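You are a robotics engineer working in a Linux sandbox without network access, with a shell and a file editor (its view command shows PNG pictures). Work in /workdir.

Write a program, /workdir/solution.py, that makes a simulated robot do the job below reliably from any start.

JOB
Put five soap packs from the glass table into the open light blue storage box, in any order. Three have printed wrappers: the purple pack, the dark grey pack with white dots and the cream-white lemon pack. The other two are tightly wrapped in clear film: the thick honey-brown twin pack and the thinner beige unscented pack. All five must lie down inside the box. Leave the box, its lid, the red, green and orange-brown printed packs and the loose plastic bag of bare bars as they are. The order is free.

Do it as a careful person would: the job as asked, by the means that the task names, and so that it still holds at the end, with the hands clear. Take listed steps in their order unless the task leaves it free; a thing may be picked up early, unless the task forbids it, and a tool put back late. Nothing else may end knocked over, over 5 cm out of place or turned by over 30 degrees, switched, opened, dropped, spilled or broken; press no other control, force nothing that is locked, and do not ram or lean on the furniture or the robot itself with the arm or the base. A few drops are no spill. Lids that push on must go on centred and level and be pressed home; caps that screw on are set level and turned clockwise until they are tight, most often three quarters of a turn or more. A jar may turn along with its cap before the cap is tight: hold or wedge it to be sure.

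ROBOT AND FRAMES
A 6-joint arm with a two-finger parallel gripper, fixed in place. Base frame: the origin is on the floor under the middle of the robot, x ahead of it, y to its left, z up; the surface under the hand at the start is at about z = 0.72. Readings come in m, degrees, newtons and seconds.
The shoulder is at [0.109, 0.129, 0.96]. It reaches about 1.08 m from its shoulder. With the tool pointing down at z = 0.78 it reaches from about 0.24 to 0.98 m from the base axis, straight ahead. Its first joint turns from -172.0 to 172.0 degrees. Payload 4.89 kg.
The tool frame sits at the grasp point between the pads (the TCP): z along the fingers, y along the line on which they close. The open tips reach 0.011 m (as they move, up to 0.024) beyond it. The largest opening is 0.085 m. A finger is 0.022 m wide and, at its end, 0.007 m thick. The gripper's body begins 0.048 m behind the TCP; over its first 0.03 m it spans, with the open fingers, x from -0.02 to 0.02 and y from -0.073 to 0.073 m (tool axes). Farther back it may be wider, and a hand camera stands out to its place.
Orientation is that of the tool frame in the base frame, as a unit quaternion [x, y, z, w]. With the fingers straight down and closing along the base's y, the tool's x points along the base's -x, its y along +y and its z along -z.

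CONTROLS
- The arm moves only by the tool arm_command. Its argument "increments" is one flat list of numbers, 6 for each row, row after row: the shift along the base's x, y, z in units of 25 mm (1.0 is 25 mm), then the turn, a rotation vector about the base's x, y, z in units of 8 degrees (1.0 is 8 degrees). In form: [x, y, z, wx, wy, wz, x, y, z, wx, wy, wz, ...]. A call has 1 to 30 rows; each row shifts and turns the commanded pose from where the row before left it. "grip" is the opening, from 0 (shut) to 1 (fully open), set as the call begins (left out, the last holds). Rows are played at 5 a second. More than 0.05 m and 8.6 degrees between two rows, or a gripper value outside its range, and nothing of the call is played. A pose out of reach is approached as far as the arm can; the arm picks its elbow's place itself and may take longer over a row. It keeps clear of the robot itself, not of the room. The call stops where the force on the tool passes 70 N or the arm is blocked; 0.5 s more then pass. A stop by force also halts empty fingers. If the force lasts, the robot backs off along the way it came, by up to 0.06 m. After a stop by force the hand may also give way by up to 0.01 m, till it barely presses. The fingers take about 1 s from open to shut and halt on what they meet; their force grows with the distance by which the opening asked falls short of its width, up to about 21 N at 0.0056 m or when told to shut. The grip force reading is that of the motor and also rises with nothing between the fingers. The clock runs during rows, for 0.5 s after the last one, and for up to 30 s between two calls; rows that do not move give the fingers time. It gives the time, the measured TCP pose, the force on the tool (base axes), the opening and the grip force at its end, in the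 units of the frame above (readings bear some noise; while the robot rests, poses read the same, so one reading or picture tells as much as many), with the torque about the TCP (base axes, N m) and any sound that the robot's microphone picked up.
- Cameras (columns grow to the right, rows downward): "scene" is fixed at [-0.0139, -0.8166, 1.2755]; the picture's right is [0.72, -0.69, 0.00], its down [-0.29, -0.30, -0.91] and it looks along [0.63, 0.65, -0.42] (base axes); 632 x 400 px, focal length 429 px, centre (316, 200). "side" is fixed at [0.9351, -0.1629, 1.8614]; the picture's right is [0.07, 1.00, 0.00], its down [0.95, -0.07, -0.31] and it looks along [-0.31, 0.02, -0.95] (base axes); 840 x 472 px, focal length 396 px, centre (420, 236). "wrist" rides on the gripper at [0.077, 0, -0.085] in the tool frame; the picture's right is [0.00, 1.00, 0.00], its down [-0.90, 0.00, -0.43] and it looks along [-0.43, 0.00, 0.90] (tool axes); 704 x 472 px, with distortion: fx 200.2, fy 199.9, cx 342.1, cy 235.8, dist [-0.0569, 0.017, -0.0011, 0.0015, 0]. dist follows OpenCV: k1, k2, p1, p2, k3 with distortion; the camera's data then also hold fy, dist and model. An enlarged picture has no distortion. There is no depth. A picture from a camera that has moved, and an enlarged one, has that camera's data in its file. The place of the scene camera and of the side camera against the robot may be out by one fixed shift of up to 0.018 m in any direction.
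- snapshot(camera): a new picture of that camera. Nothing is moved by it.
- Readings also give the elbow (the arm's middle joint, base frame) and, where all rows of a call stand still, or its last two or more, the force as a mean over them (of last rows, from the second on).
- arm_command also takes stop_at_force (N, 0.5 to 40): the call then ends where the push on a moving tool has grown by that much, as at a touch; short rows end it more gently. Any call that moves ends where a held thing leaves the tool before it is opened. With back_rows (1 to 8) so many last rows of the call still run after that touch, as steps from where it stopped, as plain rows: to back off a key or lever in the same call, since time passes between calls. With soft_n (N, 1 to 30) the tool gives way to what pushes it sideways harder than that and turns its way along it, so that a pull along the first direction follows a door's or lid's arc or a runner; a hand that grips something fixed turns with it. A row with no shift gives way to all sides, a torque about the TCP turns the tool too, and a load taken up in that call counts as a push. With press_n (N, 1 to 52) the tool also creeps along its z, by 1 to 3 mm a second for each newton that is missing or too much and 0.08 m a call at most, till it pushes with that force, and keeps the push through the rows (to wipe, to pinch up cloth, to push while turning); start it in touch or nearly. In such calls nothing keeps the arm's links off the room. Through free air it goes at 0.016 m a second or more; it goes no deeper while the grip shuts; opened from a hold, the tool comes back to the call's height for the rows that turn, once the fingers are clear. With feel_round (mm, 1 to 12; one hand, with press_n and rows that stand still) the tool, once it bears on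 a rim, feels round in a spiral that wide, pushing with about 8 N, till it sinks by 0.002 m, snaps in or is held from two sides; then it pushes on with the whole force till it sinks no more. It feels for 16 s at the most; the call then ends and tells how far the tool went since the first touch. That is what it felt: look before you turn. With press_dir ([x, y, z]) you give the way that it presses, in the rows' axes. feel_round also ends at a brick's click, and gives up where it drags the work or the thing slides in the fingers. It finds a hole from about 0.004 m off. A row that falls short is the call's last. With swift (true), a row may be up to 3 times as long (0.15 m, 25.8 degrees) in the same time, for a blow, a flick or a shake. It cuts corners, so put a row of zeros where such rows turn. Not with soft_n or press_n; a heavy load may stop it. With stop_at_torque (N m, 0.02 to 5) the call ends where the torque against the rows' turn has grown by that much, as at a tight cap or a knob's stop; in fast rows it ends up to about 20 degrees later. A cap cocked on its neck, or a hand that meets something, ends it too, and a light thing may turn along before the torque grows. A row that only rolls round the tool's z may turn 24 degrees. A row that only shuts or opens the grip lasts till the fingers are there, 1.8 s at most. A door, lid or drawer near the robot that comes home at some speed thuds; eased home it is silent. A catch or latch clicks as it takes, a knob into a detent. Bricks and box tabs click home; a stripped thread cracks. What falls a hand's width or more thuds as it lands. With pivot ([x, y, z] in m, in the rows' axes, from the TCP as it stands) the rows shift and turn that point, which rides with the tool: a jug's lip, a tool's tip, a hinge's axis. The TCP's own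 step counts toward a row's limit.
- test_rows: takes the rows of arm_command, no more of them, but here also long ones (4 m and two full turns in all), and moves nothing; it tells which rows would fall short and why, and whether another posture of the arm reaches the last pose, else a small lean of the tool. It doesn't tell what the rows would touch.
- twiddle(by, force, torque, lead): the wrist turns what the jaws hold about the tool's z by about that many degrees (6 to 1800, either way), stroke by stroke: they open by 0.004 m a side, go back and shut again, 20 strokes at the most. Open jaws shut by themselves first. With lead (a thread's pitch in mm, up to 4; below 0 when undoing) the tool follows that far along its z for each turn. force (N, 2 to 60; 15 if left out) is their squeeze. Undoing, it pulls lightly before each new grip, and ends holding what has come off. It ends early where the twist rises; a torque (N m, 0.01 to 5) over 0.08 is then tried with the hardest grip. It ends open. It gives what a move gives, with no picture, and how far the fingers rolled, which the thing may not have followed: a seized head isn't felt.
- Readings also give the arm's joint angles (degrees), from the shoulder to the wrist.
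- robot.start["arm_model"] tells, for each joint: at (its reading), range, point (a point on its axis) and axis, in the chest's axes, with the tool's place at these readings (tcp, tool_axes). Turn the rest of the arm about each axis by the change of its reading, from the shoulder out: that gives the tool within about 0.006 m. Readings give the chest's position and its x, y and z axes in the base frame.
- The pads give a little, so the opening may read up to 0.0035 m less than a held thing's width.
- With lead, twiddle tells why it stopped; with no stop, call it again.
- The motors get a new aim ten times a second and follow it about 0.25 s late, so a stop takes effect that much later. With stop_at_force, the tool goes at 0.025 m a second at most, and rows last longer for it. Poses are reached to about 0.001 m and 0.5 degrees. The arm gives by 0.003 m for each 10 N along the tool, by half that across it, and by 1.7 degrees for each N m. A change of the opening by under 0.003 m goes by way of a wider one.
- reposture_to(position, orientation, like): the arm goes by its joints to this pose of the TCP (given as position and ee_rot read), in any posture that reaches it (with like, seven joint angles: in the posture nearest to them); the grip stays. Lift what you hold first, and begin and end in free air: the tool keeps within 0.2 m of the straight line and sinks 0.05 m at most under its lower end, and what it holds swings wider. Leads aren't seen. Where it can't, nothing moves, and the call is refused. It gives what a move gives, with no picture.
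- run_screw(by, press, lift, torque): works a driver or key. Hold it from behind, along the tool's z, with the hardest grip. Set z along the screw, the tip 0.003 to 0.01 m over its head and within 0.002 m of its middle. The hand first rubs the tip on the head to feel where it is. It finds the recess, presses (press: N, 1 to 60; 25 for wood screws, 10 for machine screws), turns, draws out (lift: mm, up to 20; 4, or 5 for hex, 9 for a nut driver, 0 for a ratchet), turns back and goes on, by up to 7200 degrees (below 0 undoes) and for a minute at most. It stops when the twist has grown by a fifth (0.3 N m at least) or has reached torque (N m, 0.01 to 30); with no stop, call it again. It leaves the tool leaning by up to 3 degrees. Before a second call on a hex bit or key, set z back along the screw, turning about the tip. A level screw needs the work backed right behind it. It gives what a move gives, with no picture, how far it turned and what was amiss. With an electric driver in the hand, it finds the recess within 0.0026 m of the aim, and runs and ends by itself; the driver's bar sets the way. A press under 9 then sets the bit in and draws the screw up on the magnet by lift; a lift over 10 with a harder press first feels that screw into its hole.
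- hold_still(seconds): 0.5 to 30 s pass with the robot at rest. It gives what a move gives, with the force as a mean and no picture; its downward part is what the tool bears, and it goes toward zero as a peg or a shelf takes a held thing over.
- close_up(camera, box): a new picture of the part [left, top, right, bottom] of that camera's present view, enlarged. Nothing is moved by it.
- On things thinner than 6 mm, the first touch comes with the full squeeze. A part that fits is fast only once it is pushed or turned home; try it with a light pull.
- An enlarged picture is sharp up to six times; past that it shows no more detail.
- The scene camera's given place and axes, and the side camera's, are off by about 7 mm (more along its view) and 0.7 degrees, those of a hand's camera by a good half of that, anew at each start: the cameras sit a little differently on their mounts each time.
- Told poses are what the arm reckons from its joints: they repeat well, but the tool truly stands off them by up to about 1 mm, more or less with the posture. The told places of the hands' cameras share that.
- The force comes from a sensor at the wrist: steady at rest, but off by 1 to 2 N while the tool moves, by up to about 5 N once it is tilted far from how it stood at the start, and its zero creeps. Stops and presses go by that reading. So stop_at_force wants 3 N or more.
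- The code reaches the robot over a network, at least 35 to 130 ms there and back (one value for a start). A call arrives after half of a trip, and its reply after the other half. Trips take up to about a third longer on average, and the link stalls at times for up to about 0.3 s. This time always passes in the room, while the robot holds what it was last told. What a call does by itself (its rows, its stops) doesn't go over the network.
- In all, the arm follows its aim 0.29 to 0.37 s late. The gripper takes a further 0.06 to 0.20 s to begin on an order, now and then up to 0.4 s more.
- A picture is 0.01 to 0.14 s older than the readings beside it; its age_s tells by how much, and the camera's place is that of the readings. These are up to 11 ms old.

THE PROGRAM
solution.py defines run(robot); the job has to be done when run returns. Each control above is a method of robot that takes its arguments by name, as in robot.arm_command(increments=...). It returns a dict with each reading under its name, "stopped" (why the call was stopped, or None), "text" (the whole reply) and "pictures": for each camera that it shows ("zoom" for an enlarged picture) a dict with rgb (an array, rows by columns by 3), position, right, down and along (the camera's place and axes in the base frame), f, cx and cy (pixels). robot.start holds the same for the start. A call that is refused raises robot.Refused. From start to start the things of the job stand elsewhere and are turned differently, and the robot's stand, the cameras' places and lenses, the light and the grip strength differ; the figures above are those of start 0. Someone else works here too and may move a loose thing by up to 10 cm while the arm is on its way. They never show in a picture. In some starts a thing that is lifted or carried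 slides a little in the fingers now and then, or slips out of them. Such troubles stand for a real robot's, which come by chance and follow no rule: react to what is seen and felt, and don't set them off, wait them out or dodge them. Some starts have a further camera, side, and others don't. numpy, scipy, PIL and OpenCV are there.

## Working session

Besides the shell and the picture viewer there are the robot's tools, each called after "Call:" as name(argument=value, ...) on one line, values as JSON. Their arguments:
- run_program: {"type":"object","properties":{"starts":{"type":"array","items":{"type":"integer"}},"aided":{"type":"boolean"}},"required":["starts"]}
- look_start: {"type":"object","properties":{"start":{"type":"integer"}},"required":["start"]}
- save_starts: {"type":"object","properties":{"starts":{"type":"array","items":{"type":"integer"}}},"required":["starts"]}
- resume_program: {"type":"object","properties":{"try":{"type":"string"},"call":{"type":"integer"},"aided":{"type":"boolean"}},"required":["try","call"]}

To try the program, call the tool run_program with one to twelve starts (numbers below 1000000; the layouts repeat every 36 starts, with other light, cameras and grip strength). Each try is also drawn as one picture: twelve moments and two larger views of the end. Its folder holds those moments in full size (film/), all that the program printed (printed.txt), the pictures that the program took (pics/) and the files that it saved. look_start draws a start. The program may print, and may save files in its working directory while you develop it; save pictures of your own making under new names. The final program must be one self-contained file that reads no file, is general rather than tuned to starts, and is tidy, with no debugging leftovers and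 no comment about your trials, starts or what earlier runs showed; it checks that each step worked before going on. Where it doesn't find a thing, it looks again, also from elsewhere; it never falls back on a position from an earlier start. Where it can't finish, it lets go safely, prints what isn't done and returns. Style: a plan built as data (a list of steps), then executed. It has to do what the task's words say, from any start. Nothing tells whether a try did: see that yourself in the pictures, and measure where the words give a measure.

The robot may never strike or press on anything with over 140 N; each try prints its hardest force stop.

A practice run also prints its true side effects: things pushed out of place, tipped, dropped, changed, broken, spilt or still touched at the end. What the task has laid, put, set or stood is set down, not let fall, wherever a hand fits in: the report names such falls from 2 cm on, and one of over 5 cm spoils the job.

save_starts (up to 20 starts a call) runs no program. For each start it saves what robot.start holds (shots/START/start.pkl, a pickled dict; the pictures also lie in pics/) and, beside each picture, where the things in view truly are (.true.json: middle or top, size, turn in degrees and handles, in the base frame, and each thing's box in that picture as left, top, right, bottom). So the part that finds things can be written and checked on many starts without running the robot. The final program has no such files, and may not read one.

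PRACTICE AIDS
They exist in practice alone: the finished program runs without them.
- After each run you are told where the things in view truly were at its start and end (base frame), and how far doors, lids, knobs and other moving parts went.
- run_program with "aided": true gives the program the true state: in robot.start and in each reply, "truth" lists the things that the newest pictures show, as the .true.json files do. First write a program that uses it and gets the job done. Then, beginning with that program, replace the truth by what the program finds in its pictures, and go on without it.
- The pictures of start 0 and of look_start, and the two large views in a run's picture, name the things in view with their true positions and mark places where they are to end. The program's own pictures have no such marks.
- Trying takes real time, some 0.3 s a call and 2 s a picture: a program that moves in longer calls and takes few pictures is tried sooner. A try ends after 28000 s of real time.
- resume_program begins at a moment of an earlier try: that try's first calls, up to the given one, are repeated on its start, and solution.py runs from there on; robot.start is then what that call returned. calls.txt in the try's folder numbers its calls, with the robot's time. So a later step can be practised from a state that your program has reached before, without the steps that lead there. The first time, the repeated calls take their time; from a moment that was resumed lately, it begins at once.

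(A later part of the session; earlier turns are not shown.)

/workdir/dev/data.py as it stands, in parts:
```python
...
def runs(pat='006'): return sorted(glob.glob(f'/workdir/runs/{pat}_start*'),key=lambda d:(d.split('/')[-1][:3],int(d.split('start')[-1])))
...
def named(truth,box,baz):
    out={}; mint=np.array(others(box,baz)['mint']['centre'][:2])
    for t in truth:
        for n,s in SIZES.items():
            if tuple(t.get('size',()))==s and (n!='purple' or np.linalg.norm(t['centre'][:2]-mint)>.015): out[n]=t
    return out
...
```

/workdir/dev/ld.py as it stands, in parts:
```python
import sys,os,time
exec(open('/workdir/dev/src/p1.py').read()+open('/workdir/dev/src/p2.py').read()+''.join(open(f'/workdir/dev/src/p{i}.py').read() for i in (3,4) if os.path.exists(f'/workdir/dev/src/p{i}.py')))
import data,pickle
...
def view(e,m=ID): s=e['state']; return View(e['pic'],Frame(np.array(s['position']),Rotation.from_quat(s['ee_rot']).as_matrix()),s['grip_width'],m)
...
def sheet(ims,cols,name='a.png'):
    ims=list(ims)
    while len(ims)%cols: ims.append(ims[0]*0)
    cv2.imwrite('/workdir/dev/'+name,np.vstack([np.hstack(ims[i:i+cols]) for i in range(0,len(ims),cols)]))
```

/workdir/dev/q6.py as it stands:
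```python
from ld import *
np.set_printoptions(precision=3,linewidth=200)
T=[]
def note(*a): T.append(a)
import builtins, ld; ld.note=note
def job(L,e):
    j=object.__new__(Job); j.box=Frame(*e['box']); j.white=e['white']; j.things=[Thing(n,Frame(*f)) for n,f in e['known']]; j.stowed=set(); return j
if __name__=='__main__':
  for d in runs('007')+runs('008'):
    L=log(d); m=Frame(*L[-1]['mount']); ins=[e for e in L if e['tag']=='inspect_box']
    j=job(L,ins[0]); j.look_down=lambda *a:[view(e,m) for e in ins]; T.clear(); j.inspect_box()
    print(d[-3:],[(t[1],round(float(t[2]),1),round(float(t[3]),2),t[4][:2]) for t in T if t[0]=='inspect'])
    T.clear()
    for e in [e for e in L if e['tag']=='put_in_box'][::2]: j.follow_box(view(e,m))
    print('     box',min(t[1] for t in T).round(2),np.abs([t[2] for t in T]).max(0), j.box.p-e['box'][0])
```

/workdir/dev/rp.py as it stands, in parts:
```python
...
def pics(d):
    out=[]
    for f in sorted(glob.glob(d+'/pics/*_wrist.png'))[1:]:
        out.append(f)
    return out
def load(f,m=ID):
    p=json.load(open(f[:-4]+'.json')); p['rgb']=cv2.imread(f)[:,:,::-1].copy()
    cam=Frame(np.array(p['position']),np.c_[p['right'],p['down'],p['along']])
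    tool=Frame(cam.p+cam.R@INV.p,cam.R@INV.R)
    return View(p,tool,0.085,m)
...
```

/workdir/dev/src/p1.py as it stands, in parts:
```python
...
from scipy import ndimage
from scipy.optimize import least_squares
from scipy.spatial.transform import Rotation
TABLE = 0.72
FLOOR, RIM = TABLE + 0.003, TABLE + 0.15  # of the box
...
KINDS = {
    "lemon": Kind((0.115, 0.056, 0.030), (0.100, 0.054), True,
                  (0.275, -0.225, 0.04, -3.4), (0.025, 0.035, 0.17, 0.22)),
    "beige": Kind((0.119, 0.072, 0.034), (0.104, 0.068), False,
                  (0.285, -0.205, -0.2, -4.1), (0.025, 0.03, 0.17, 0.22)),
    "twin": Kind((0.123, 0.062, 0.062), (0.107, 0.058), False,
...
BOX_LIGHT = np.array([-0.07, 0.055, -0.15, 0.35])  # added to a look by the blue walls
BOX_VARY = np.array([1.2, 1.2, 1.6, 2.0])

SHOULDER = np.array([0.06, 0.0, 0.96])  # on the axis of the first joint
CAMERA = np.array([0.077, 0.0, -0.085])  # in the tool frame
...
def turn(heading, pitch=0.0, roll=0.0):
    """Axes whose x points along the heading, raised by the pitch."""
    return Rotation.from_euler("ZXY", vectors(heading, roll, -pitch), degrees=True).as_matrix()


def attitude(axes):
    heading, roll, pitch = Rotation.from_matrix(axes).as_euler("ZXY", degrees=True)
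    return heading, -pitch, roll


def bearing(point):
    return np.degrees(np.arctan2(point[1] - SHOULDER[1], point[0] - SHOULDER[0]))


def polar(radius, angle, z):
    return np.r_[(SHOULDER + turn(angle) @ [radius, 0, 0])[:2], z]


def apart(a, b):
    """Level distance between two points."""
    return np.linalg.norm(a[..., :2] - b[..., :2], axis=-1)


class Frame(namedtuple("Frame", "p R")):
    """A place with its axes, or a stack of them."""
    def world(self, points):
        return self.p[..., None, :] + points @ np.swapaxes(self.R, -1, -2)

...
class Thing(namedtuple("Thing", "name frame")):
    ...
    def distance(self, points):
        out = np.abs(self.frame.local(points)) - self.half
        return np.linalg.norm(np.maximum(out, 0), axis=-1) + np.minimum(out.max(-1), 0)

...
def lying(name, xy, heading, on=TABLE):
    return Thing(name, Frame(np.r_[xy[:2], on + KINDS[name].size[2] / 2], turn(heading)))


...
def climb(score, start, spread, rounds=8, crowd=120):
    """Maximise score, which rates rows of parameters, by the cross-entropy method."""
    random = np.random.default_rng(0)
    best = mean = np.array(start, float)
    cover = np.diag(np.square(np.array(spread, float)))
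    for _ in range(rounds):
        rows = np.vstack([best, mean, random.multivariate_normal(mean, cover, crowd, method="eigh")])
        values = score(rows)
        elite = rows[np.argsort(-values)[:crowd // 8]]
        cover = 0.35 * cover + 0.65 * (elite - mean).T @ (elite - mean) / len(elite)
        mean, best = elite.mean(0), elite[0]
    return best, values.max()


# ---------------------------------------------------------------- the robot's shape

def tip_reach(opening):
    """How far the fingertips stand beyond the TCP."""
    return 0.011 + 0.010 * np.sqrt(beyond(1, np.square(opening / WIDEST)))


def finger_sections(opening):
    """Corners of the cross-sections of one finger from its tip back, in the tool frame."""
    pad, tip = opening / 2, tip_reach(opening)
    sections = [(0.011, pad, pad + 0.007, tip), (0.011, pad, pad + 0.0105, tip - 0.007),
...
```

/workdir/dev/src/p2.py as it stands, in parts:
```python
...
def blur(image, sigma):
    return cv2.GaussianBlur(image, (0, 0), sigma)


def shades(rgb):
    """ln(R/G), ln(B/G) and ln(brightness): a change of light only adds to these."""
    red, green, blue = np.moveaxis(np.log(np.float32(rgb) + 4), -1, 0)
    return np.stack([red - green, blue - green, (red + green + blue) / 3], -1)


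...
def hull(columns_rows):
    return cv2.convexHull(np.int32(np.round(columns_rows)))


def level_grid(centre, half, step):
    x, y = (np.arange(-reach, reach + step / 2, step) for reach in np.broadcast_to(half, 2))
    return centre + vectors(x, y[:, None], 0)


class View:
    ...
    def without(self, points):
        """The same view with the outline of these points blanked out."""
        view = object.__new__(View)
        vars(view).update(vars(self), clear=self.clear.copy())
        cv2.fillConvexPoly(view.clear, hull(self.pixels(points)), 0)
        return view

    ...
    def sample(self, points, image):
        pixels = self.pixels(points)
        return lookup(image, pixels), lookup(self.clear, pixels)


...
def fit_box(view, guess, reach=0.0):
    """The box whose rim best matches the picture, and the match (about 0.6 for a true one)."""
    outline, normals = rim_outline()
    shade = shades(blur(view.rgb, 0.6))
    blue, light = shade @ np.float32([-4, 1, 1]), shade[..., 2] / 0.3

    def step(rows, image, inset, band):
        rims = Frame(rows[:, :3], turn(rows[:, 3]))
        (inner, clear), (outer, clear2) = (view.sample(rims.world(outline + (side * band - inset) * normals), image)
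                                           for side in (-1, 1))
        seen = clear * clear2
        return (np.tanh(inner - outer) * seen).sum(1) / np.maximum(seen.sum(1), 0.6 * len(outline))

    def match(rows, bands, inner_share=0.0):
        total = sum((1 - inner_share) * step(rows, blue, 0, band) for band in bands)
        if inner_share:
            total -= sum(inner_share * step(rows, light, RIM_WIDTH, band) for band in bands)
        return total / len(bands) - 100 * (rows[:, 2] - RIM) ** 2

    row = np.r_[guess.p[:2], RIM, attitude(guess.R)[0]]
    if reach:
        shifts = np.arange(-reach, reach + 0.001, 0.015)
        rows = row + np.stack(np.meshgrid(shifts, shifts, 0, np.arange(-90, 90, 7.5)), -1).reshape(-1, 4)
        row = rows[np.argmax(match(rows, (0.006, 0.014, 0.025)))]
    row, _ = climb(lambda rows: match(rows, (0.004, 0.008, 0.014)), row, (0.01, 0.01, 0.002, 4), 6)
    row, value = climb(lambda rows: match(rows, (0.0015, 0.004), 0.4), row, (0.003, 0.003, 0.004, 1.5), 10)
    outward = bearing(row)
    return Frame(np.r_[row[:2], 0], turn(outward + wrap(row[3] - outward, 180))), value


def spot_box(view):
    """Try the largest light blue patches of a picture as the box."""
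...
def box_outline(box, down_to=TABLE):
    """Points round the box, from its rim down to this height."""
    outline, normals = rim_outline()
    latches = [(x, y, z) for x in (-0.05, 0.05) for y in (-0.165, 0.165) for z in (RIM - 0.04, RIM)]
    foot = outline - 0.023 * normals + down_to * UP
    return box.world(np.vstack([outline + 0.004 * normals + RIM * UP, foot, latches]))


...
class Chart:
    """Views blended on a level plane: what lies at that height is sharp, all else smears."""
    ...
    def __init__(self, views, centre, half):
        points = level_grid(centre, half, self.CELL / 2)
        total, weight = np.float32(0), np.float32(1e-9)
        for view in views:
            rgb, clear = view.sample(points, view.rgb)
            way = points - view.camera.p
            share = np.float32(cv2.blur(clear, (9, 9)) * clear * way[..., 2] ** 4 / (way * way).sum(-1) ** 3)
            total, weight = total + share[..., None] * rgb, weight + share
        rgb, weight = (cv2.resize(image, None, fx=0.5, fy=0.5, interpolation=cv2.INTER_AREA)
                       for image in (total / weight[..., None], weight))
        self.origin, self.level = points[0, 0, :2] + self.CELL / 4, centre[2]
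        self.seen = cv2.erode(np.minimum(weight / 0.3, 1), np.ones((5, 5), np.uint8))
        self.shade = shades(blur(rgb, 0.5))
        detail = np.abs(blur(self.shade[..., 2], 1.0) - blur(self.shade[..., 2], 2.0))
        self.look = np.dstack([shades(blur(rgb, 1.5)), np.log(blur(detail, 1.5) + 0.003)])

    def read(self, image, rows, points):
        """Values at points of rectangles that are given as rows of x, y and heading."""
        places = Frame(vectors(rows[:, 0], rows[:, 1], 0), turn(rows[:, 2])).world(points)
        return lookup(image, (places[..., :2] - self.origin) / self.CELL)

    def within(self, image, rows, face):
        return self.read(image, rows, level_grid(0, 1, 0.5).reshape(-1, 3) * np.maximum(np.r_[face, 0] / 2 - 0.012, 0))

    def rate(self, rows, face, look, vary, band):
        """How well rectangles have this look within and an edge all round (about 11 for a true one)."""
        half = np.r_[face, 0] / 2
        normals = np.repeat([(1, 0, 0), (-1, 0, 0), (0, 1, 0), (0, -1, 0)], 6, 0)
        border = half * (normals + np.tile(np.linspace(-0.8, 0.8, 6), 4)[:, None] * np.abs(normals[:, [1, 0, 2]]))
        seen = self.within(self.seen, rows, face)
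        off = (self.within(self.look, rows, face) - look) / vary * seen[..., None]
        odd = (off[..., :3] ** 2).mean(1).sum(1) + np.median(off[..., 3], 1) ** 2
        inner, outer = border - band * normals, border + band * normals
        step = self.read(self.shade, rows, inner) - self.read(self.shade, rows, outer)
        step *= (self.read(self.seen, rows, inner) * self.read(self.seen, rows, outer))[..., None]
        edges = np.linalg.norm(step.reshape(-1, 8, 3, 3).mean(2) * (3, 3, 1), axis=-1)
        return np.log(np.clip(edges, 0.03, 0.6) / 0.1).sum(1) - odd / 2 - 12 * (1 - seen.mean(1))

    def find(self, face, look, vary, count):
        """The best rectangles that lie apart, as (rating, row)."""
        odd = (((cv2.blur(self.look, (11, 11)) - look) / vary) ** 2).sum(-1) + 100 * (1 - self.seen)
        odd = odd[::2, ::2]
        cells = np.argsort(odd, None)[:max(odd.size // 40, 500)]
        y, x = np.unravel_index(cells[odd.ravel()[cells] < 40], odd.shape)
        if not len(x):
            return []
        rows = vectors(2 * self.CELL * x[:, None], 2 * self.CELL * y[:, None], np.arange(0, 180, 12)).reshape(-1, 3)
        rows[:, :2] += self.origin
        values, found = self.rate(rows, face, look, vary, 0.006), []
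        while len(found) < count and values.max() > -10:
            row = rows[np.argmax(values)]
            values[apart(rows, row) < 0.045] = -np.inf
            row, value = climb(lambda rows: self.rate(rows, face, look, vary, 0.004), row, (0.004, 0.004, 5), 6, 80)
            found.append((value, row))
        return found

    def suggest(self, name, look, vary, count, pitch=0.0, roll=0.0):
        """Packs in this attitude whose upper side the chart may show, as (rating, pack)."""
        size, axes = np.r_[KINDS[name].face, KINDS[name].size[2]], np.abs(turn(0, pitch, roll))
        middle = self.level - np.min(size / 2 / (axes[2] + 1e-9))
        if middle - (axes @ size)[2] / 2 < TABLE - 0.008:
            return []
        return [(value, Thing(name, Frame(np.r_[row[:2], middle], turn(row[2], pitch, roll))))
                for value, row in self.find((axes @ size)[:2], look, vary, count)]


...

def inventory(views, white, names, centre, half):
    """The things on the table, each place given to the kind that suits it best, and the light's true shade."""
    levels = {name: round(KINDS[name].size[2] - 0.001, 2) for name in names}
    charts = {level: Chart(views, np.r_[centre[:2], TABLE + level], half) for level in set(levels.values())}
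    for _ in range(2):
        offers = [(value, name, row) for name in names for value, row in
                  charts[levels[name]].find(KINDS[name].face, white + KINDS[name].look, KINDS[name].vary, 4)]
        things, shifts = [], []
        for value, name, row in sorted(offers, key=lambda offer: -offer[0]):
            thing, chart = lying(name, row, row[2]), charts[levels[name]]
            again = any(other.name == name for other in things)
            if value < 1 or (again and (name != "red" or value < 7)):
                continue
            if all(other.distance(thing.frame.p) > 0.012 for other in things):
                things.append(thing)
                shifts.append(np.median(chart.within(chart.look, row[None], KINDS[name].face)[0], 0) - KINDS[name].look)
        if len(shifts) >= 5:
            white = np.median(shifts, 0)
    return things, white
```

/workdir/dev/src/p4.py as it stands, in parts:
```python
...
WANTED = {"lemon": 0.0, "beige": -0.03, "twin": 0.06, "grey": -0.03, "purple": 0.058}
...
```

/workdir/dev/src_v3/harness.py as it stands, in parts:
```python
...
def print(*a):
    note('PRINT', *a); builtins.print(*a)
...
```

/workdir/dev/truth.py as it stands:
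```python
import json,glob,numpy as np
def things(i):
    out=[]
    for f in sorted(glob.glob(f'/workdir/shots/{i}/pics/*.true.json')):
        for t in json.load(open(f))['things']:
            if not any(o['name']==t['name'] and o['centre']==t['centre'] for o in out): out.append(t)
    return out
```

```bash
cd /workdir/dev; cat > t7.py <<'E'
from rp import *
import truth as TR
cv2.setNumThreads(1)
ds=[d for p in '008 009 015 016 017'.split() for d in runs(p)]
out=[]
for d in ds:
    n=int(d.split('start')[-1]); fs=pics(d); t=[t for t in TR.things(n%36) if t['name']=='storage box']
    v=load(fs[1]); b,m=spot_box(v)
    tb=Frame(np.r_[t[0]['centre'][:2],0],turn(t[0]['yaw']+90)); b2,m2=fit_box(v,tb)
    out.append((n,round(float(m),2),round(float(m2),2),int(1000*apart(b.p,tb.p)),t[0]['centre'][:2]))
for o in sorted(out,key=lambda o:o[1])[:24]: print(o)
E
python3 t7.py
```

```text
(2020, 0.13, 0.52, 87, [0.865, -0.553])
(2023, 0.15, 0.43, 36, [1.003, -0.18])
(130, 0.21, 0.48, 35, [1.003, -0.23])
(172, 0.22, 0.42, 36, [1.003, -0.23])
(50033, 0.23, 0.46, 34, [1.003, -0.23])
(2018, 0.43, 0.43, 6, [0.953, -0.23])
(116, 0.46, 0.46, 7, [0.953, -0.18])
(129, 0.46, 0.46, 1, [0.953, -0.18])
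(50039, 0.46, 0.46, 3, [1.003, -0.18])
(113, 0.47, 0.47, 11, [1.003, -0.18])
(125, 0.47, 0.47, 8, [1.003, -0.23])
(2021, 0.47, 0.47, 0, [1.003, -0.18])
(50035, 0.47, 0.47, 2, [0.953, -0.18])
(121, 0.49, 0.49, 5, [1.003, -0.23])
(132, 0.49, 0.49, 6, [0.953, -0.23])
(174, 0.49, 0.49, 7, [0.953, -0.23])
(179, 0.49, 0.49, 2, [1.003, -0.18])
(2017, 0.49, 0.49, 3, [1.003, -0.23])
(50018, 0.49, 0.49, 5, [0.953, -0.18])
(2027, 0.5, 0.5, 4, [0.953, -0.18])
(50017, 0.5, 0.5, 6, [1.003, -0.23])
(50019, 0.5, 0.5, 7, [0.903, -0.18])
(50032, 0.5, 0.5, 3, [1.003, -0.23])
(50038, 0.5, 0.5, 5, [0.953, -0.23])
```

```bash
cd /workdir/dev; cat > inv.py <<'E'
from rp import *
import truth as TR
cv2.setNumThreads(1)
def cached(): return sorted(int(f.split('/')[-1][:-4]) for f in glob.glob('/workdir/dev/cache/*.pkl'))
def get(n):
    c=pickle.load(open(f'/workdir/dev/cache/{n}.pkl','rb')); m=Frame(*c['mount']); box=Frame(*c['box'])
    views=[load(f,m).without(box_outline(box)) for f in c['files']]
    T=TR.things(n%36); tb=[t for t in T if t['name']=='storage box'][0]
    N=named([t for t in T if np.linalg.norm(np.array(t['centre'][:2])-tb['centre'][:2])>.1],np.array(tb['centre'][:2]),tb['yaw']+90)
    return views,box,c['white'],N,T
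if __name__=='__main__':
    rows=[]
    for n in cached():
        views,box,white,N,T=get(n)
        things,w=inventory(views,white,list(KINDS),polar(0.55,bearing(box.p)/2-12,0),(0.46,0.72))
        r=dict(n=n,white=white,w=w,found={t.name:t.frame.p for t in things})
        for k,t in list(N.items())+[('bag',None)]:
            if t is None:
                b=[x for x in things if x.name=='bag']
                if not b: continue
                row=np.r_[b[0].frame.p[:2],attitude(b[0].frame.R)[0]][None]
            else: row=np.r_[t['centre'][:2],t['yaw']][None]
            c=Chart(views,np.r_[row[0,:2],TABLE+round(KINDS[k].size[2]-.001,2)],.1)
            r[k]=np.median(c.within(c.look,row,KINDS[k].face)[0],0); r[k+'_at']=row[0]
        rows.append(r)
    pickle.dump(rows,open('inv_rows.pkl','wb'))
E
time python3 inv.py; python3 - <<'E'
import pickle,numpy as np
np.set_printoptions(precision=3,suppress=True,linewidth=200)
R=pickle.load(open('/workdir/dev/inv_rows.pkl','rb'))
def rgb(l): g=l[2]-(l[0]+l[1])/3; return np.exp([g+l[0],g,g+l[1]])-4
for r in sorted([r for r in R if 'lemon' in r],key=lambda r:-r['lemon'][2])[:24]:
    print(r['n'],rgb(r['lemon']).round(),'rim',rgb(r['white']).round(),r['lemon']-r['w'],'bag',r.get('bag',np.zeros(4))-r['w'],[k for k in 'lemon beige twin grey purple'.split() if k in r and (k not in r['found'] or np.linalg.norm(r['found'][k][:2]-r[k+'_at'][:2])>.015)])
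print([(r['n'],k) for r in R for k in 'lemon beige twin grey purple'.split() if k in r and (k not in r['found'] or np.linalg.norm(r['found'][k][:2]-r[k+'_at'][:2])>.015)])
print([(r['n'],k) for r in R for k in 'lemon beige twin grey purple bag'.split() if k not in r])
E
```

```text
Still running in the background as job /tmp/bash_jobs.1000/1a21da8c20ca (pid 6372).
```

```bash
cat /tmp/bash_jobs.1000/1a21da8c20ca/stdout /tmp/bash_jobs.1000/1a21da8c20ca/stderr | cut -c1-1500
```

```text
111 [248. 249. 247.] rim [198. 255. 255.] [ 0.275 -0.174  0.01  -3.639] bag [ 0.317 -0.218 -0.325 -4.335] ['beige', 'twin', 'grey']
50037 [242. 244. 240.] rim [181. 225. 242.] [ 0.241 -0.159 -0.039 -3.961] bag [ 0.24  -0.156 -0.127 -4.171] ['lemon']
150 [242. 241. 238.] rim [242. 255. 255.] [ 0.237 -0.146 -0.11  -3.728] bag [ 0.235 -0.142 -0.146 -3.926] ['lemon']
50016 [237. 235. 228.] rim [184. 231. 254.] [ 0.268 -0.187  0.067 -3.674] bag [ 0.237 -0.176 -0.202 -4.409] []
177 [241. 236. 213.] rim [186. 231. 253.] [ 0.253 -0.212 -0.037 -3.499] bag [ 0.248 -0.182 -0.204 -4.386] []
2025 [229. 224. 213.] rim [161. 207. 244.] [ 0.273 -0.222  0.125 -3.428] bag [ 0.237 -0.168 -0.16  -4.424] []
0 [223. 224. 210.] rim [166. 218. 245.] [ 0.27  -0.216  0.133 -3.641] bag [ 0.233 -0.168 -0.175 -4.372] []
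149 [232. 224. 199.] rim [149. 185. 196.] [ 0.258 -0.176  0.11  -3.559] bag [ 0.237 -0.173 -0.195 -4.424] []
175 [229. 220. 204.] rim [180. 216. 239.] [ 0.258 -0.217  0.029 -3.484] bag [ 0.233 -0.17  -0.16  -4.385] []
173 [228. 222. 202.] rim [174. 220. 241.] [ 0.269 -0.209  0.066 -3.468] bag [ 0.232 -0.162 -0.148 -4.574] []
109 [224. 223. 204.] rim [180. 215. 225.] [ 0.246 -0.184  0.092 -3.519] bag [ 0.263 -0.189 -0.275 -4.417] ['beige']
120 [222. 219. 205.] rim [151. 195. 226.] [ 0.262 -0.202  0.142 -3.594] bag [ 0.232 -0.168 -0.164 -4.477] []
50038 [226. 216. 203.] rim [114. 142. 166.] [ 0.268 -0.223  0.092 -3.278] bag [ 0.246 -0.178 -0.16  -4.509] []
131 [211. 216. 216.] rim [129. 172. 210.] [ 0.272 -0.211  0.109 -3.506] bag [ 0.237 -0.176 -0.16  -4.443] []
145 [228. 217. 197.] rim [154. 190. 212.] [ 0.265 -0.221  0.049 -3.445] bag [ 0.228 -0.167 -0.154 -4.435] []
2017 [213. 214. 202.] rim [162. 210. 238.] [ 0.273 -0.205  0.078 -3.571] bag [ 0.233 -0.171 -0.184 -4.518] []
2016 [217. 212. 199.] rim [144. 182. 214.] [ 0.262 -0.212 -0.032 -3.532] bag [ 0.243 -0.182 -0.183 -4.338] []
2026 [221. 215. 190.] rim [154. 184. 199.] [ 0.262 -0.219  0.062 -3.516] bag [ 0.223 -0.163 -0.134 -4.411] []
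132 [211. 211. 197.] rim [156. 209. 249.] [ 0.286 -0.241 -0.139 -3.283] bag [ 0.237 -0.177 -0.266 -4.626] []
50019 [211. 212. 196.] rim [132. 172. 200.] [ 0.258 -0.207  0.1   -3.658] bag [ 0.237 -0.168 -0.171 -4.33 ] []
178 [218. 208. 185.] rim [178. 222. 247.] [ 0.273 -0.224  0.008 -3.296] bag [ 0.237 -0.171 -0.188 -4.543] []
174 [208. 210. 190.] rim [125. 167. 194.] [ 0.275 -0.228  0.026 -3.267] bag [ 0.233 -0.162 -0.199 -4.466] []
2024 [208. 205. 193.] rim [150. 181. 212.] [ 0.287 -0.244 -0.06  -3.278] bag [ 0.24  -0.171 -0.115 -4.406] []
2020 [211. 204. 188.] rim [163. 200. 216.] [ 0.275 -0.229 -0.014 -3.432] bag [ 0.231 -0.176 -0.085 -4.399] []
[(109, 'beige'), (111, 'beige'), (111, 'twin'), (111, 'grey'), (150, 'lemon'), (50037, 'lemon')]
[]

real	11m38.157s
user	11m24.717s
sys	0m10.326s
```

```bash
cd /workdir/dev; cat > t8.py <<'E'
from inv import *
ims=[]
for n in (111,150,50037,109):
    views,box,white,N,T=get(n)
    print(n,len(views),[np.median(v.rgb,(0,1)) for v in views])
    c=Chart(views,np.r_[.7,-.15,.75],(.32,.42)); s=c.shade; g=s[...,2]-(s[...,0]+s[...,1])/3
    im=np.uint8(np.clip(np.exp(np.dstack([g+s[...,1],g,g+s[...,0]]))-4,0,255)); im=cv2.resize(im,None,fx=1.7,fy=1.7)
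    for k,t in N.items():
        p=(np.array(t['centre'][:2])-c.origin)/c.CELL*1.7; cv2.circle(im,tuple(np.int32(p)),2,(0,0,255),-1); cv2.putText(im,k,tuple(np.int32(p)),0,.4,(0,0,255))
    ims.append(im)
sheet(ims,4)
E
python3 t8.py
```

```text
111 7 [array([ 95., 106., 119.], dtype=float32), array([ 87.,  97., 102.], dtype=float32), array([ 96., 107., 113.], dtype=float32), array([ 82.,  92., 103.], dtype=float32), array([ 90.,  98., 109.], dtype=float32), array([ 87.,  96., 107.], dtype=float32), array([77., 84., 91.], dtype=float32)]
150 7 [array([133., 134., 141.], dtype=float32), array([144., 144., 135.], dtype=float32), array([133., 132., 130.], dtype=float32), array([130., 131., 133.], dtype=float32), array([100., 100., 101.], dtype=float32), array([114., 113., 115.], dtype=float32), array([121., 119., 114.], dtype=float32)]
50037 7 [array([103., 109., 115.], dtype=float32), array([ 96., 100.,  95.], dtype=float32), array([87., 92., 91.], dtype=float32), array([86., 91., 96.], dtype=float32), array([90.5, 94. , 99. ], dtype=float32), array([ 93.,  97., 102.], dtype=float32), array([86., 88., 85.], dtype=float32)]
109 7 [array([67., 70., 73.], dtype=float32), array([89., 93., 88.], dtype=float32), array([87., 91., 89.], dtype=float32), array([71., 75., 77.], dtype=float32), array([76., 77., 77.], dtype=float32), array([83., 86., 89.], dtype=float32), array([65., 66., 66.], dtype=float32)]
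```

View /workdir/dev/a.png

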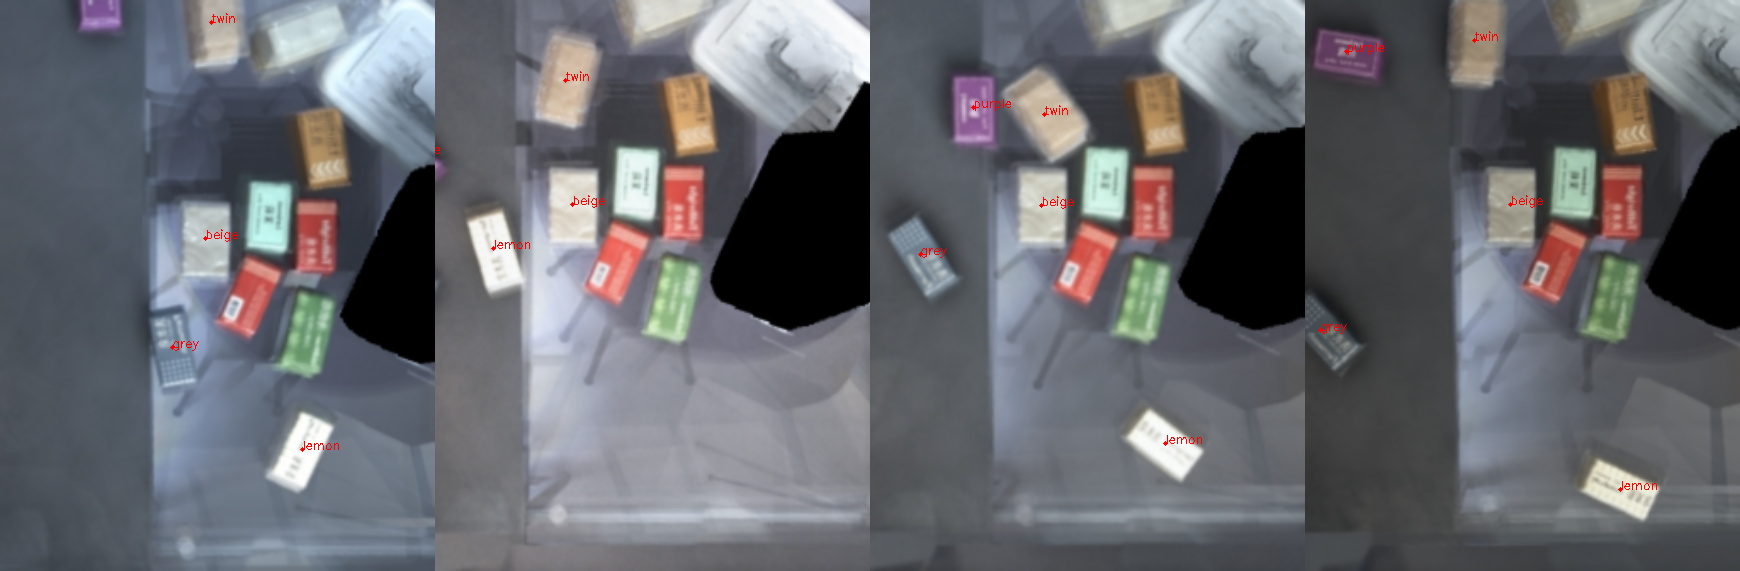

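```bash
cd /workdir/dev; python3 - <<'E'
import pickle,numpy as np
np.set_printoptions(precision=3,suppress=True,linewidth=200)
R=pickle.load(open('/workdir/dev/inv_rows.pkl','rb'))
exec(open('src/p1.py').read())
def rgb(l): g=l[2]-(l[0]+l[1])/3; return np.exp([g+l[0],g,g+l[1]])-4
K='beige twin grey purple'.split()
D=[]
for r in R:
    w=np.median([r[k]-KINDS[k].look for k in K],0); r['tw']=w; D.append(w-r['white'])
D=np.array(D); print(D.mean(0),D.std(0))
for i in np.argsort(-np.abs(D[:,:3]/[.02,.02,.15]).max(1))[:10]: r=R[i]; print(r['n'],D[i],rgb(r['white']).round(),'inv',r['w']-r['tw'])
for k in K+['lemon']:
    X=np.array([r[k]-r['tw']-KINDS[k].look for r in R]); print(k,X.mean(0),X.std(0),np.abs(X).max(0),KINDS[k].vary)
E
```

```text
[-0.018  0.014  0.091 -0.076] [0.038 0.041 0.17  0.084]
111 [-0.082  0.21   0.002 -0.054] [198. 255. 255.] inv [ 0.046 -0.045  0.044  0.049]
150 [-0.191  0.153  0.02  -0.033] [242. 255. 255.] inv [ 0.009 -0.022  0.049 -0.009]
129 [-0.102  0.027  0.591 -0.093] [81. 89. 96.] inv [-0.002 -0.004 -0.103  0.025]
2020 [-0.055  0.095  0.039 -0.001] [163. 200. 216.] inv [ 0.014 -0.022  0.021 -0.011]
109 [-0.083  0.067 -0.17   0.111] [180. 215. 225.] inv [ 0.019 -0.017  0.129 -0.074]
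50037 [-0.071  0.082  0.138  0.014] [181. 225. 242.] inv [ 0.038 -0.009  0.022 -0.023]
2024 [-0.079  0.026  0.164 -0.052] [150. 181. 212.] inv [-0.011  0.     0.012  0.021]
50017 [-0.052  0.076 -0.097 -0.034] [176. 225. 251.] inv [-0.    -0.004  0.009 -0.012]
50016 [-0.034  0.076 -0.071  0.181] [184. 231. 254.] inv [-0.    -0.011  0.057 -0.102]
50034 [-0.076  0.054 -0.078 -0.106] [176. 213. 228.] inv [ 0.001 -0.004  0.046  0.007]
beige [-0.004 -0.003  0.002 -0.059] [0.006 0.007 0.038 0.083] [0.021 0.019 0.113 0.305] (0.025, 0.03, 0.17, 0.22)
twin [-0.002 -0.007 -0.    -0.006] [0.009 0.011 0.034 0.113] [0.03  0.038 0.106 0.256] (0.025, 0.03, 0.17, 0.25)
grey [-0.002  0.001  0.02   0.021] [0.011 0.009 0.073 0.078] [0.031 0.038 0.267 0.218] (0.03, 0.035, 0.22, 0.2)
purple [ 0.024  0.029 -0.012  0.023] [0.018 0.028 0.051 0.084] [0.078 0.108 0.183 0.237] (0.07, 0.07, 0.2, 0.35)
lemon [-0.003  0.001 -0.009 -0.044] [0.014 0.02  0.098 0.151] [0.046 0.057 0.21  0.585] (0.025, 0.035, 0.17, 0.22)
```

```bash
cd /workdir/dev; python3 - <<'E'
import pickle,numpy as np,cv2,json
np.set_printoptions(precision=3,suppress=True,linewidth=200)
R=pickle.load(open('/workdir/dev/inv_rows.pkl','rb'))
exec(open('src/p1.py').read())
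K='beige twin grey purple'.split()
X=[]
for r in R:
    c=pickle.load(open(f'cache/{r["n"]}.pkl','rb')); w=np.median([r[k]-KINDS[k].look for k in K],0)
    im=cv2.imread(c['run']+'/pics/000_wrist.png').astype(float)
    X.append((r['n'],w[2],np.log(np.median(im)+4),np.log(im.mean()+4),np.log(np.percentile(im,90)+4),c['white'][2],w[0],w[1]))
X=np.array(X); print(np.corrcoef(X[:,1:6].T)[0]); X=X[np.argsort(-X[:,1])]; print(X[:8]);print(X[-6:]); print(X[:,6:].min(0),X[:,6:].max(0))
E
```

```text
[1.    0.659 0.778 0.755 0.687]
[[  150.        5.559     4.997     4.95      5.549     5.538    -0.243     0.153]
 [50037.        5.523     4.654     4.731     5.384     5.385    -0.286     0.154]
 [  177.        5.505     4.868     4.83      5.318     5.419    -0.231     0.115]
 [  132.        5.489     4.787     4.769     5.242     5.323    -0.293     0.182]
 [  111.        5.476     4.575     4.643     5.298     5.474    -0.328     0.211]
 [ 2016.        5.419     4.575     4.625     5.069     5.202    -0.238     0.143]
 [ 2024.        5.376     4.787     4.742     5.288     5.212    -0.261     0.183]
 [  174.        5.36      4.575     4.653     5.153     5.097    -0.287     0.134]]
[[  179.        5.036     4.382     4.361     4.875     5.032    -0.258     0.139]
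 [ 2018.        5.033     4.431     4.438     4.883     4.568    -0.242     0.092]
 [  116.        5.029     4.344     4.327     4.82      4.657    -0.213     0.085]
 [50036.        5.014     4.477     4.384     4.86      4.858    -0.215     0.104]
 [  140.        5.011     4.466     4.402     4.875     4.745    -0.235     0.109]
 [  146.        5.        4.419     4.378     4.86      4.541    -0.154     0.076]]
[-0.328  0.044] [-0.154  0.225]
```

```bash
cd /workdir/dev; cat q7.py q7r.py q9.py; cp -r src src_v4
```

```text
from q6 import *
import sys
R=[]
for d in (runs('007')+runs('008'))[int(sys.argv[1])::2]:
    L=log(d); m=Frame(*L[-1]['mount']); i=0; cnt={}
    while i<len(L)-1:
        e=L[i]
        if e['tag']!='examine': i+=1; continue
        j=job(L,e); V=[view(x,m) for x in L[i:i+2]]; i+=2
        mid=(V[0].camera.p+V[1].camera.p)/2
        c=[t for t in j.things if t.name in WANTED]
        g=c[-1] if apart(c[-1].frame.p,mid)<.035 else min(c,key=lambda t:apart(t.frame.p,mid)-.2*t.top)
        boxed=j.inside(g); cnt[g.name,boxed]=cnt.get((g.name,boxed),0)+1
        if cnt[g.name,boxed]>3 or (d[-3:]=='111' and i>112): continue
        T.clear(); t0=time.time(); p=j.recognise(V,g,[g.top],FLAT)
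        R.append((g.name,bool(boxed),d[-3:],i-2,[(round(float(t[3]),1),round(float(t[4]),2),round(float(t[7])),round(1000*float(t[6][2]-g.frame.p[2]))) for t in T],None if p is None else (p.tilt,apart(p.frame.p,g.frame.p)),time.time()-t0))
pickle.dump(R,open(f'q7_{sys.argv[1]}.pkl','wb'))
import pickle,numpy as np
R=pickle.load(open('q7_0.pkl','rb'))+pickle.load(open('q7_1.pkl','rb'))
for n in ('lemon','beige','twin','grey','purple'):
  for b in (False,True):
    a=[r for r in R if r[0]==n and r[1]==b]
    s=[r[4][1][1] for r in a if len(r[4])>1]; v=[r[4][1][0] for r in a if len(r[4])>1]
    print(n,b,len(a),len(s),'sharp',np.percentile(s,[0,50]).round(2),'value',np.percentile(v,[0,50]))
    for r in a:
        if r[5] is None or r[5][0]>1 or r[5][1]>.012: print('      ',r[2:5],np.round(r[5],3) if r[5] else None)
from ld import *
ims=[]
def show(r,i):
    L=log('/workdir/runs/'+r); m=Frame(*L[-1]['mount']); e=L[i]; v=view(e,m); im=np.uint8(v.rgb[:,:,::-1]).copy()
    for n,f in e['known']:
        t=Thing(n,Frame(*f))
        if apart(t.frame.p,v.camera.p)<.3: cv2.polylines(im,[hull(v.pixels(t.corners))],True,(0,255,255))
    cv2.putText(im,f'{r} {i}',(5,16),0,.5,(0,255,255)); ims.append(im)
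def idx(r,name,k):
    L=log('/workdir/runs/'+r); return [i for i,e in enumerate(L) if 'result' in e and e['result'][0]==name][k]
if __name__=='__main__':
    show('010_start143',idx('010_start143','purple',3)); i=idx('010_start144','grey',3); show('010_start144',i-2);show('010_start144',i); show('010_start148',idx('010_start148','grey',-1))
    sheet(ims,2)
```

```bash
cd /workdir/dev; python3 - <<'E'
import re
def sub(f,a,b):
    s=open(f).read(); assert s.count(a)==1,(f,a,s.count(a)); open(f,'w').write(s.replace(a,b))
sub('src/p1.py','from scipy.optimize import least_squares','from scipy.optimize import least_squares, linear_sum_assignment')
sub('src/p1.py','''BOX_VARY = np.array([1.2, 1.2, 1.6, 2.0])
''','''BOX_VARY = np.array([1.2, 1.2, 1.6, 2.0])
RIM_VARY = np.array([0.08, 0.08, 0.2, 0.1])  # how far the rim's shade may mislead about the light
''')
sub('src/p1.py','''    return best, values.max()

''','''    return best, values.max()


def peaks(rows, values, spacing, count):
    """The best rows whose places lie at least the spacing apart."""
    found = []
    while len(found) < count and len(rows):
        found.append(rows[np.argmax(values)])
        far = apart(rows, found[-1]) >= spacing
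        rows, values = rows[far], values[far]
    return found

''')
sub('src/p2.py','''    row = np.r_[guess.p[:2], RIM, attitude(guess.R)[0]]
    if reach:
        shifts = np.arange(-reach, reach + 0.001, 0.015)
        rows = row + np.stack(np.meshgrid(shifts, shifts, 0, np.arange(-90, 90, 7.5)), -1).reshape(-1, 4)
        row = rows[np.argmax(match(rows, (0.006, 0.014, 0.025)))]
    row, _ = climb(lambda rows: match(rows, (0.004, 0.008, 0.014)), row, (0.01, 0.01, 0.002, 4), 6)
    row, value = climb(lambda rows: match(rows, (0.0015, 0.004), 0.4), row, (0.003, 0.003, 0.004, 1.5), 10)
''','''    def refine(row):
        row, _ = climb(lambda rows: match(rows, (0.004, 0.008, 0.014)), row, (0.01, 0.01, 0.002, 4), 6)
        return climb(lambda rows: match(rows, (0.0015, 0.004), 0.4), row, (0.003, 0.003, 0.004, 1.5), 10)

    starts = [np.r_[guess.p[:2], RIM, attitude(guess.R)[0]]]
    if reach:
        shifts = np.arange(-reach, reach + 0.001, 0.015)
        rows = starts[0] + np.stack(np.meshgrid(shifts, shifts, 0, np.arange(-90, 90, 7.5)), -1).reshape(-1, 4)
        starts = peaks(rows, match(rows, (0.006, 0.014, 0.025)), 0.025, 5)
    row, value = max(map(refine, starts), key=lambda fit: fit[1])
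''')
sub('src/p2.py','''        self.look = np.dstack([shades(blur(rgb, 1.5)), np.log(blur(detail, 1.5) + 0.003)])
''','''        self.look = np.dstack([shades(blur(rgb, 1.5)), np.log(blur(detail, 1.5) + 0.003)])
        glare = np.clip((blur(rgb, 1.5).max(-1, keepdims=True) - 215) / 30, 0, 1)  # washes out colour and print
        self.trust = self.seen[..., None] / (1 + glare * np.float32([1, 1, 0, 1.5]))
''')
sub('src/p2.py','''        seen = self.within(self.seen, rows, face)
        off = (self.within(self.look, rows, face) - look) / vary * seen[..., None]
''','''        seen = self.within(self.seen, rows, face)
        off = (self.within(self.look, rows, face) - look) / vary * self.within(self.trust, rows, face)
''')
sub('src/p2.py','''        odd = (((cv2.blur(self.look, (11, 11)) - look) / vary) ** 2).sum(-1) + 100 * (1 - self.seen)
''','''        odd = (((cv2.blur(self.look, (11, 11)) - look) / vary * self.trust) ** 2).sum(-1) + 100 * (1 - self.seen)
''')
sub('src/p2.py','''        values, found = self.rate(rows, face, look, vary, 0.006), []
        while len(found) < count and values.max() > -10:
            row = rows[np.argmax(values)]
            values[apart(rows, row) < 0.045] = -np.inf
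            row, value = climb(lambda rows: self.rate(rows, face, look, vary, 0.004), row, (0.004, 0.004, 5), 6, 80)
            found.append((value, row))
        return found
''','''        values = self.rate(rows, face, look, vary, 0.006)
        return [climb(lambda rows: self.rate(rows, face, look, vary, 0.004), row, (0.004, 0.004, 5), 6, 80)
                for row in peaks(rows[values > -10], values[values > -10], 0.045, count)]
''')
sub('src/p2.py','as (rating, row).','as (row, rating).')
sub('src/p2.py','for value, row in self.find((axes @ size)[:2], look, vary, count)]','for row, value in self.find((axes @ size)[:2], look, vary, count)]')
s=open('src/p2.py').read(); i=s.index('def inventory(')
s=s[:i]+'''def shade_of(views, pack):
    """The mean colour of the middle of a pack."""
    points = pack.frame.world(level_grid(0, 0.6, 0.1) * pack.half)
    rgb, clear = zip(*(view.sample(points, view.rgb) for view in views))
    return shades(np.average(np.reshape(rgb, (-1, 3)), 0, np.ravel(clear) + 1e-9))


def share_out(offers, names):
    """Of offers, as (rating, thing), the set with the highest total that uses each place and each name once."""
    places, best = [], {}
    for value, thing in sorted(offers, key=lambda offer: -offer[0]):
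        if all(other.distance(thing.frame.p) > 0.012 for other in places):
            places.append(thing)
        best.setdefault((np.argmin([other.distance(thing.frame.p) for other in places]), thing.name), (value, thing))
    table = [[best.get((place, name), (0, None)) for name in names] for place in range(len(places))]
    values = np.reshape([value for row in table for value, _ in row], (-1, len(names)))
    return [table[i][j][1] for i, j in zip(*linear_sum_assignment(-values)) if values[i, j] > 0]


def inventory(views, white, names, centre, half):
    """The things on the table, and the light's true shade as their colours tell it."""
    levels = {name: round(KINDS[name].size[2] - 0.001, 2) for name in names}
    charts = {level: Chart(views, np.r_[centre[:2], TABLE + level], half) for level in set(levels.values())}

    def offers(name, slack):
        kind = KINDS[name]
        found = charts[levels[name]].find(kind.face, white + kind.look, np.hypot(kind.vary, slack), 4)
        return [(value - 1, lying(name, row, row[2])) for row, value in found if value > 1]

    def light_on(thing):
        kind, chart = KINDS[thing.name], charts[levels[thing.name]]
        row = np.r_[thing.frame.p[:2], attitude(thing.frame.R)[0]]
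        return np.median(chart.within(chart.look, row[None], kind.face)[0], 0) - kind.look

    for slack in (RIM_VARY, 0.0):
        things = share_out([offer for name in names for offer in offers(name, slack)], names + ["red"])
        if len(things) >= 5:
            white = np.median([light_on(thing) for thing in things], 0)
    return things, white
'''
open('src/p2.py','w').write(s)
E
cat > inv2.py <<'E'
from inv import *
import sys
np.set_printoptions(precision=3,suppress=True,linewidth=200)
R={r['n']:r for r in pickle.load(open('inv_rows.pkl','rb'))}
_so=share_out; LAST=[]
def spy(offers,names): LAST[:]=offers; return _so(offers,names)
ld.share_out=spy
ns=[int(a) for a in sys.argv[2:]] or cached()[int(sys.argv[1])::2]
for n in ns:
    views,box,white,N,T=get(n); t0=time.time()
    things,w=inventory(views,white,list(KINDS),polar(0.55,bearing(box.p)/2-12,0),(0.46,0.72))
    tw=np.median([R[n][k]-KINDS[k].look for k in 'beige twin grey purple'.split()],0)
    s=''
    for k in list(WANTED):
        t=[t for t in things if t.name==k]; c=np.array(N[k]['centre'])
        good=[v for v,o in LAST if o.name==k and apart(o.frame.p,c)<.015]
        rival=max([(v,o.name) for v,o in LAST if (o.name==k)!=(apart(o.frame.p,c)<.03)]+[(0,'')])
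        s+=' %s%s %.1f/%.1f%s'%(k[0],'' if t and apart(t[0].frame.p,c)<.015 else ' BAD',max(good+[0]),rival[0],rival[1][:2])
    print(n,len(things),s,'bag %.1f'%max([v for v,o in LAST if any(o is t for t in things) and o.name=='bag']+[0]),np.abs(w-tw)[:2].max().round(3),flush=True)
E
export OMP_NUM_THREADS=1; time (python3 inv2.py 0 111 150 109 & python3 inv2.py 0 50037 129 2020; wait)
```

```text
50037 11  l 11.6/9.4be b 10.5/9.4be t 9.7/3.5be g 10.3/1.1gr p 11.7/1.9pu bag 7.0 0.027
111 11  l 10.8/7.6be b 10.6/7.6be t 10.1/2.0tw g 8.3/4.7gr p 11.8/0.2pu bag 8.1 0.019
150 11  l 6.8/8.8ba b 9.5/6.4be t 9.3/3.0be g 10.8/10.2gr p 11.7/6.0pu bag 6.3 0.017
129 11  l 10.0/0.9le b 10.1/6.0ba t 11.8/0.0 g 10.1/2.7gr p 12.2/0.0 bag 5.7 0.004
109 11  l 12.8/6.9ba b 11.1/6.6ba t 10.9/1.0be g 10.1/1.9gr p 11.9/0.0 bag 5.5 0.012
2020 11  l 11.8/4.3ba b 10.1/6.4ba t 11.2/4.4be g 9.9/0.5gr p 12.5/0.0 bag 7.1 0.022
real	0m33.173s
user	1m3.674s
sys	0m1.117s
```

```bash
cd /workdir/dev; cat > t8.py <<'E'
from inv import *
import sys
_so=share_out; LAST=[]
def spy(offers,names): LAST[:]=offers; return _so(offers,names)
ld.share_out=spy
ims=[]
for n in map(int,sys.argv[1:]):
    views,box,white,N,T=get(n); cen=polar(0.55,bearing(box.p)/2-12,0)
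    things,w=inventory(views,white,list(KINDS),cen,(0.46,0.72))
    c=Chart(views,np.r_[cen[:2],.75],(.46,.72)); s=c.shade; g=s[...,2]-(s[...,0]+s[...,1])/3
    im=np.uint8(np.clip(np.exp(np.dstack([g+s[...,1],g,g+s[...,0]]))-4,0,255)); im=cv2.resize(im,None,fx=1.7,fy=1.7)
    for v,t in LAST:
        if v<3: continue
        ch=any(t is x for x in things); P=lambda p:(p[...,:2]-c.origin)/c.CELL*1.7
        cv2.polylines(im,[hull(P(t.corners))],True,(0,255,0) if ch else (0,0,255)); cv2.putText(im,'%s %.0f'%(t.name,v),tuple(np.int32(P(t.frame.p))+(25,12*(list(KINDS).index(t.name)%3))),0,.4,(0,255,0) if ch else (0,0,255))
    ims.append(im)
sheet(ims,len(ims))
E
python3 t8.py 150 111
```

```text
(no output)
```

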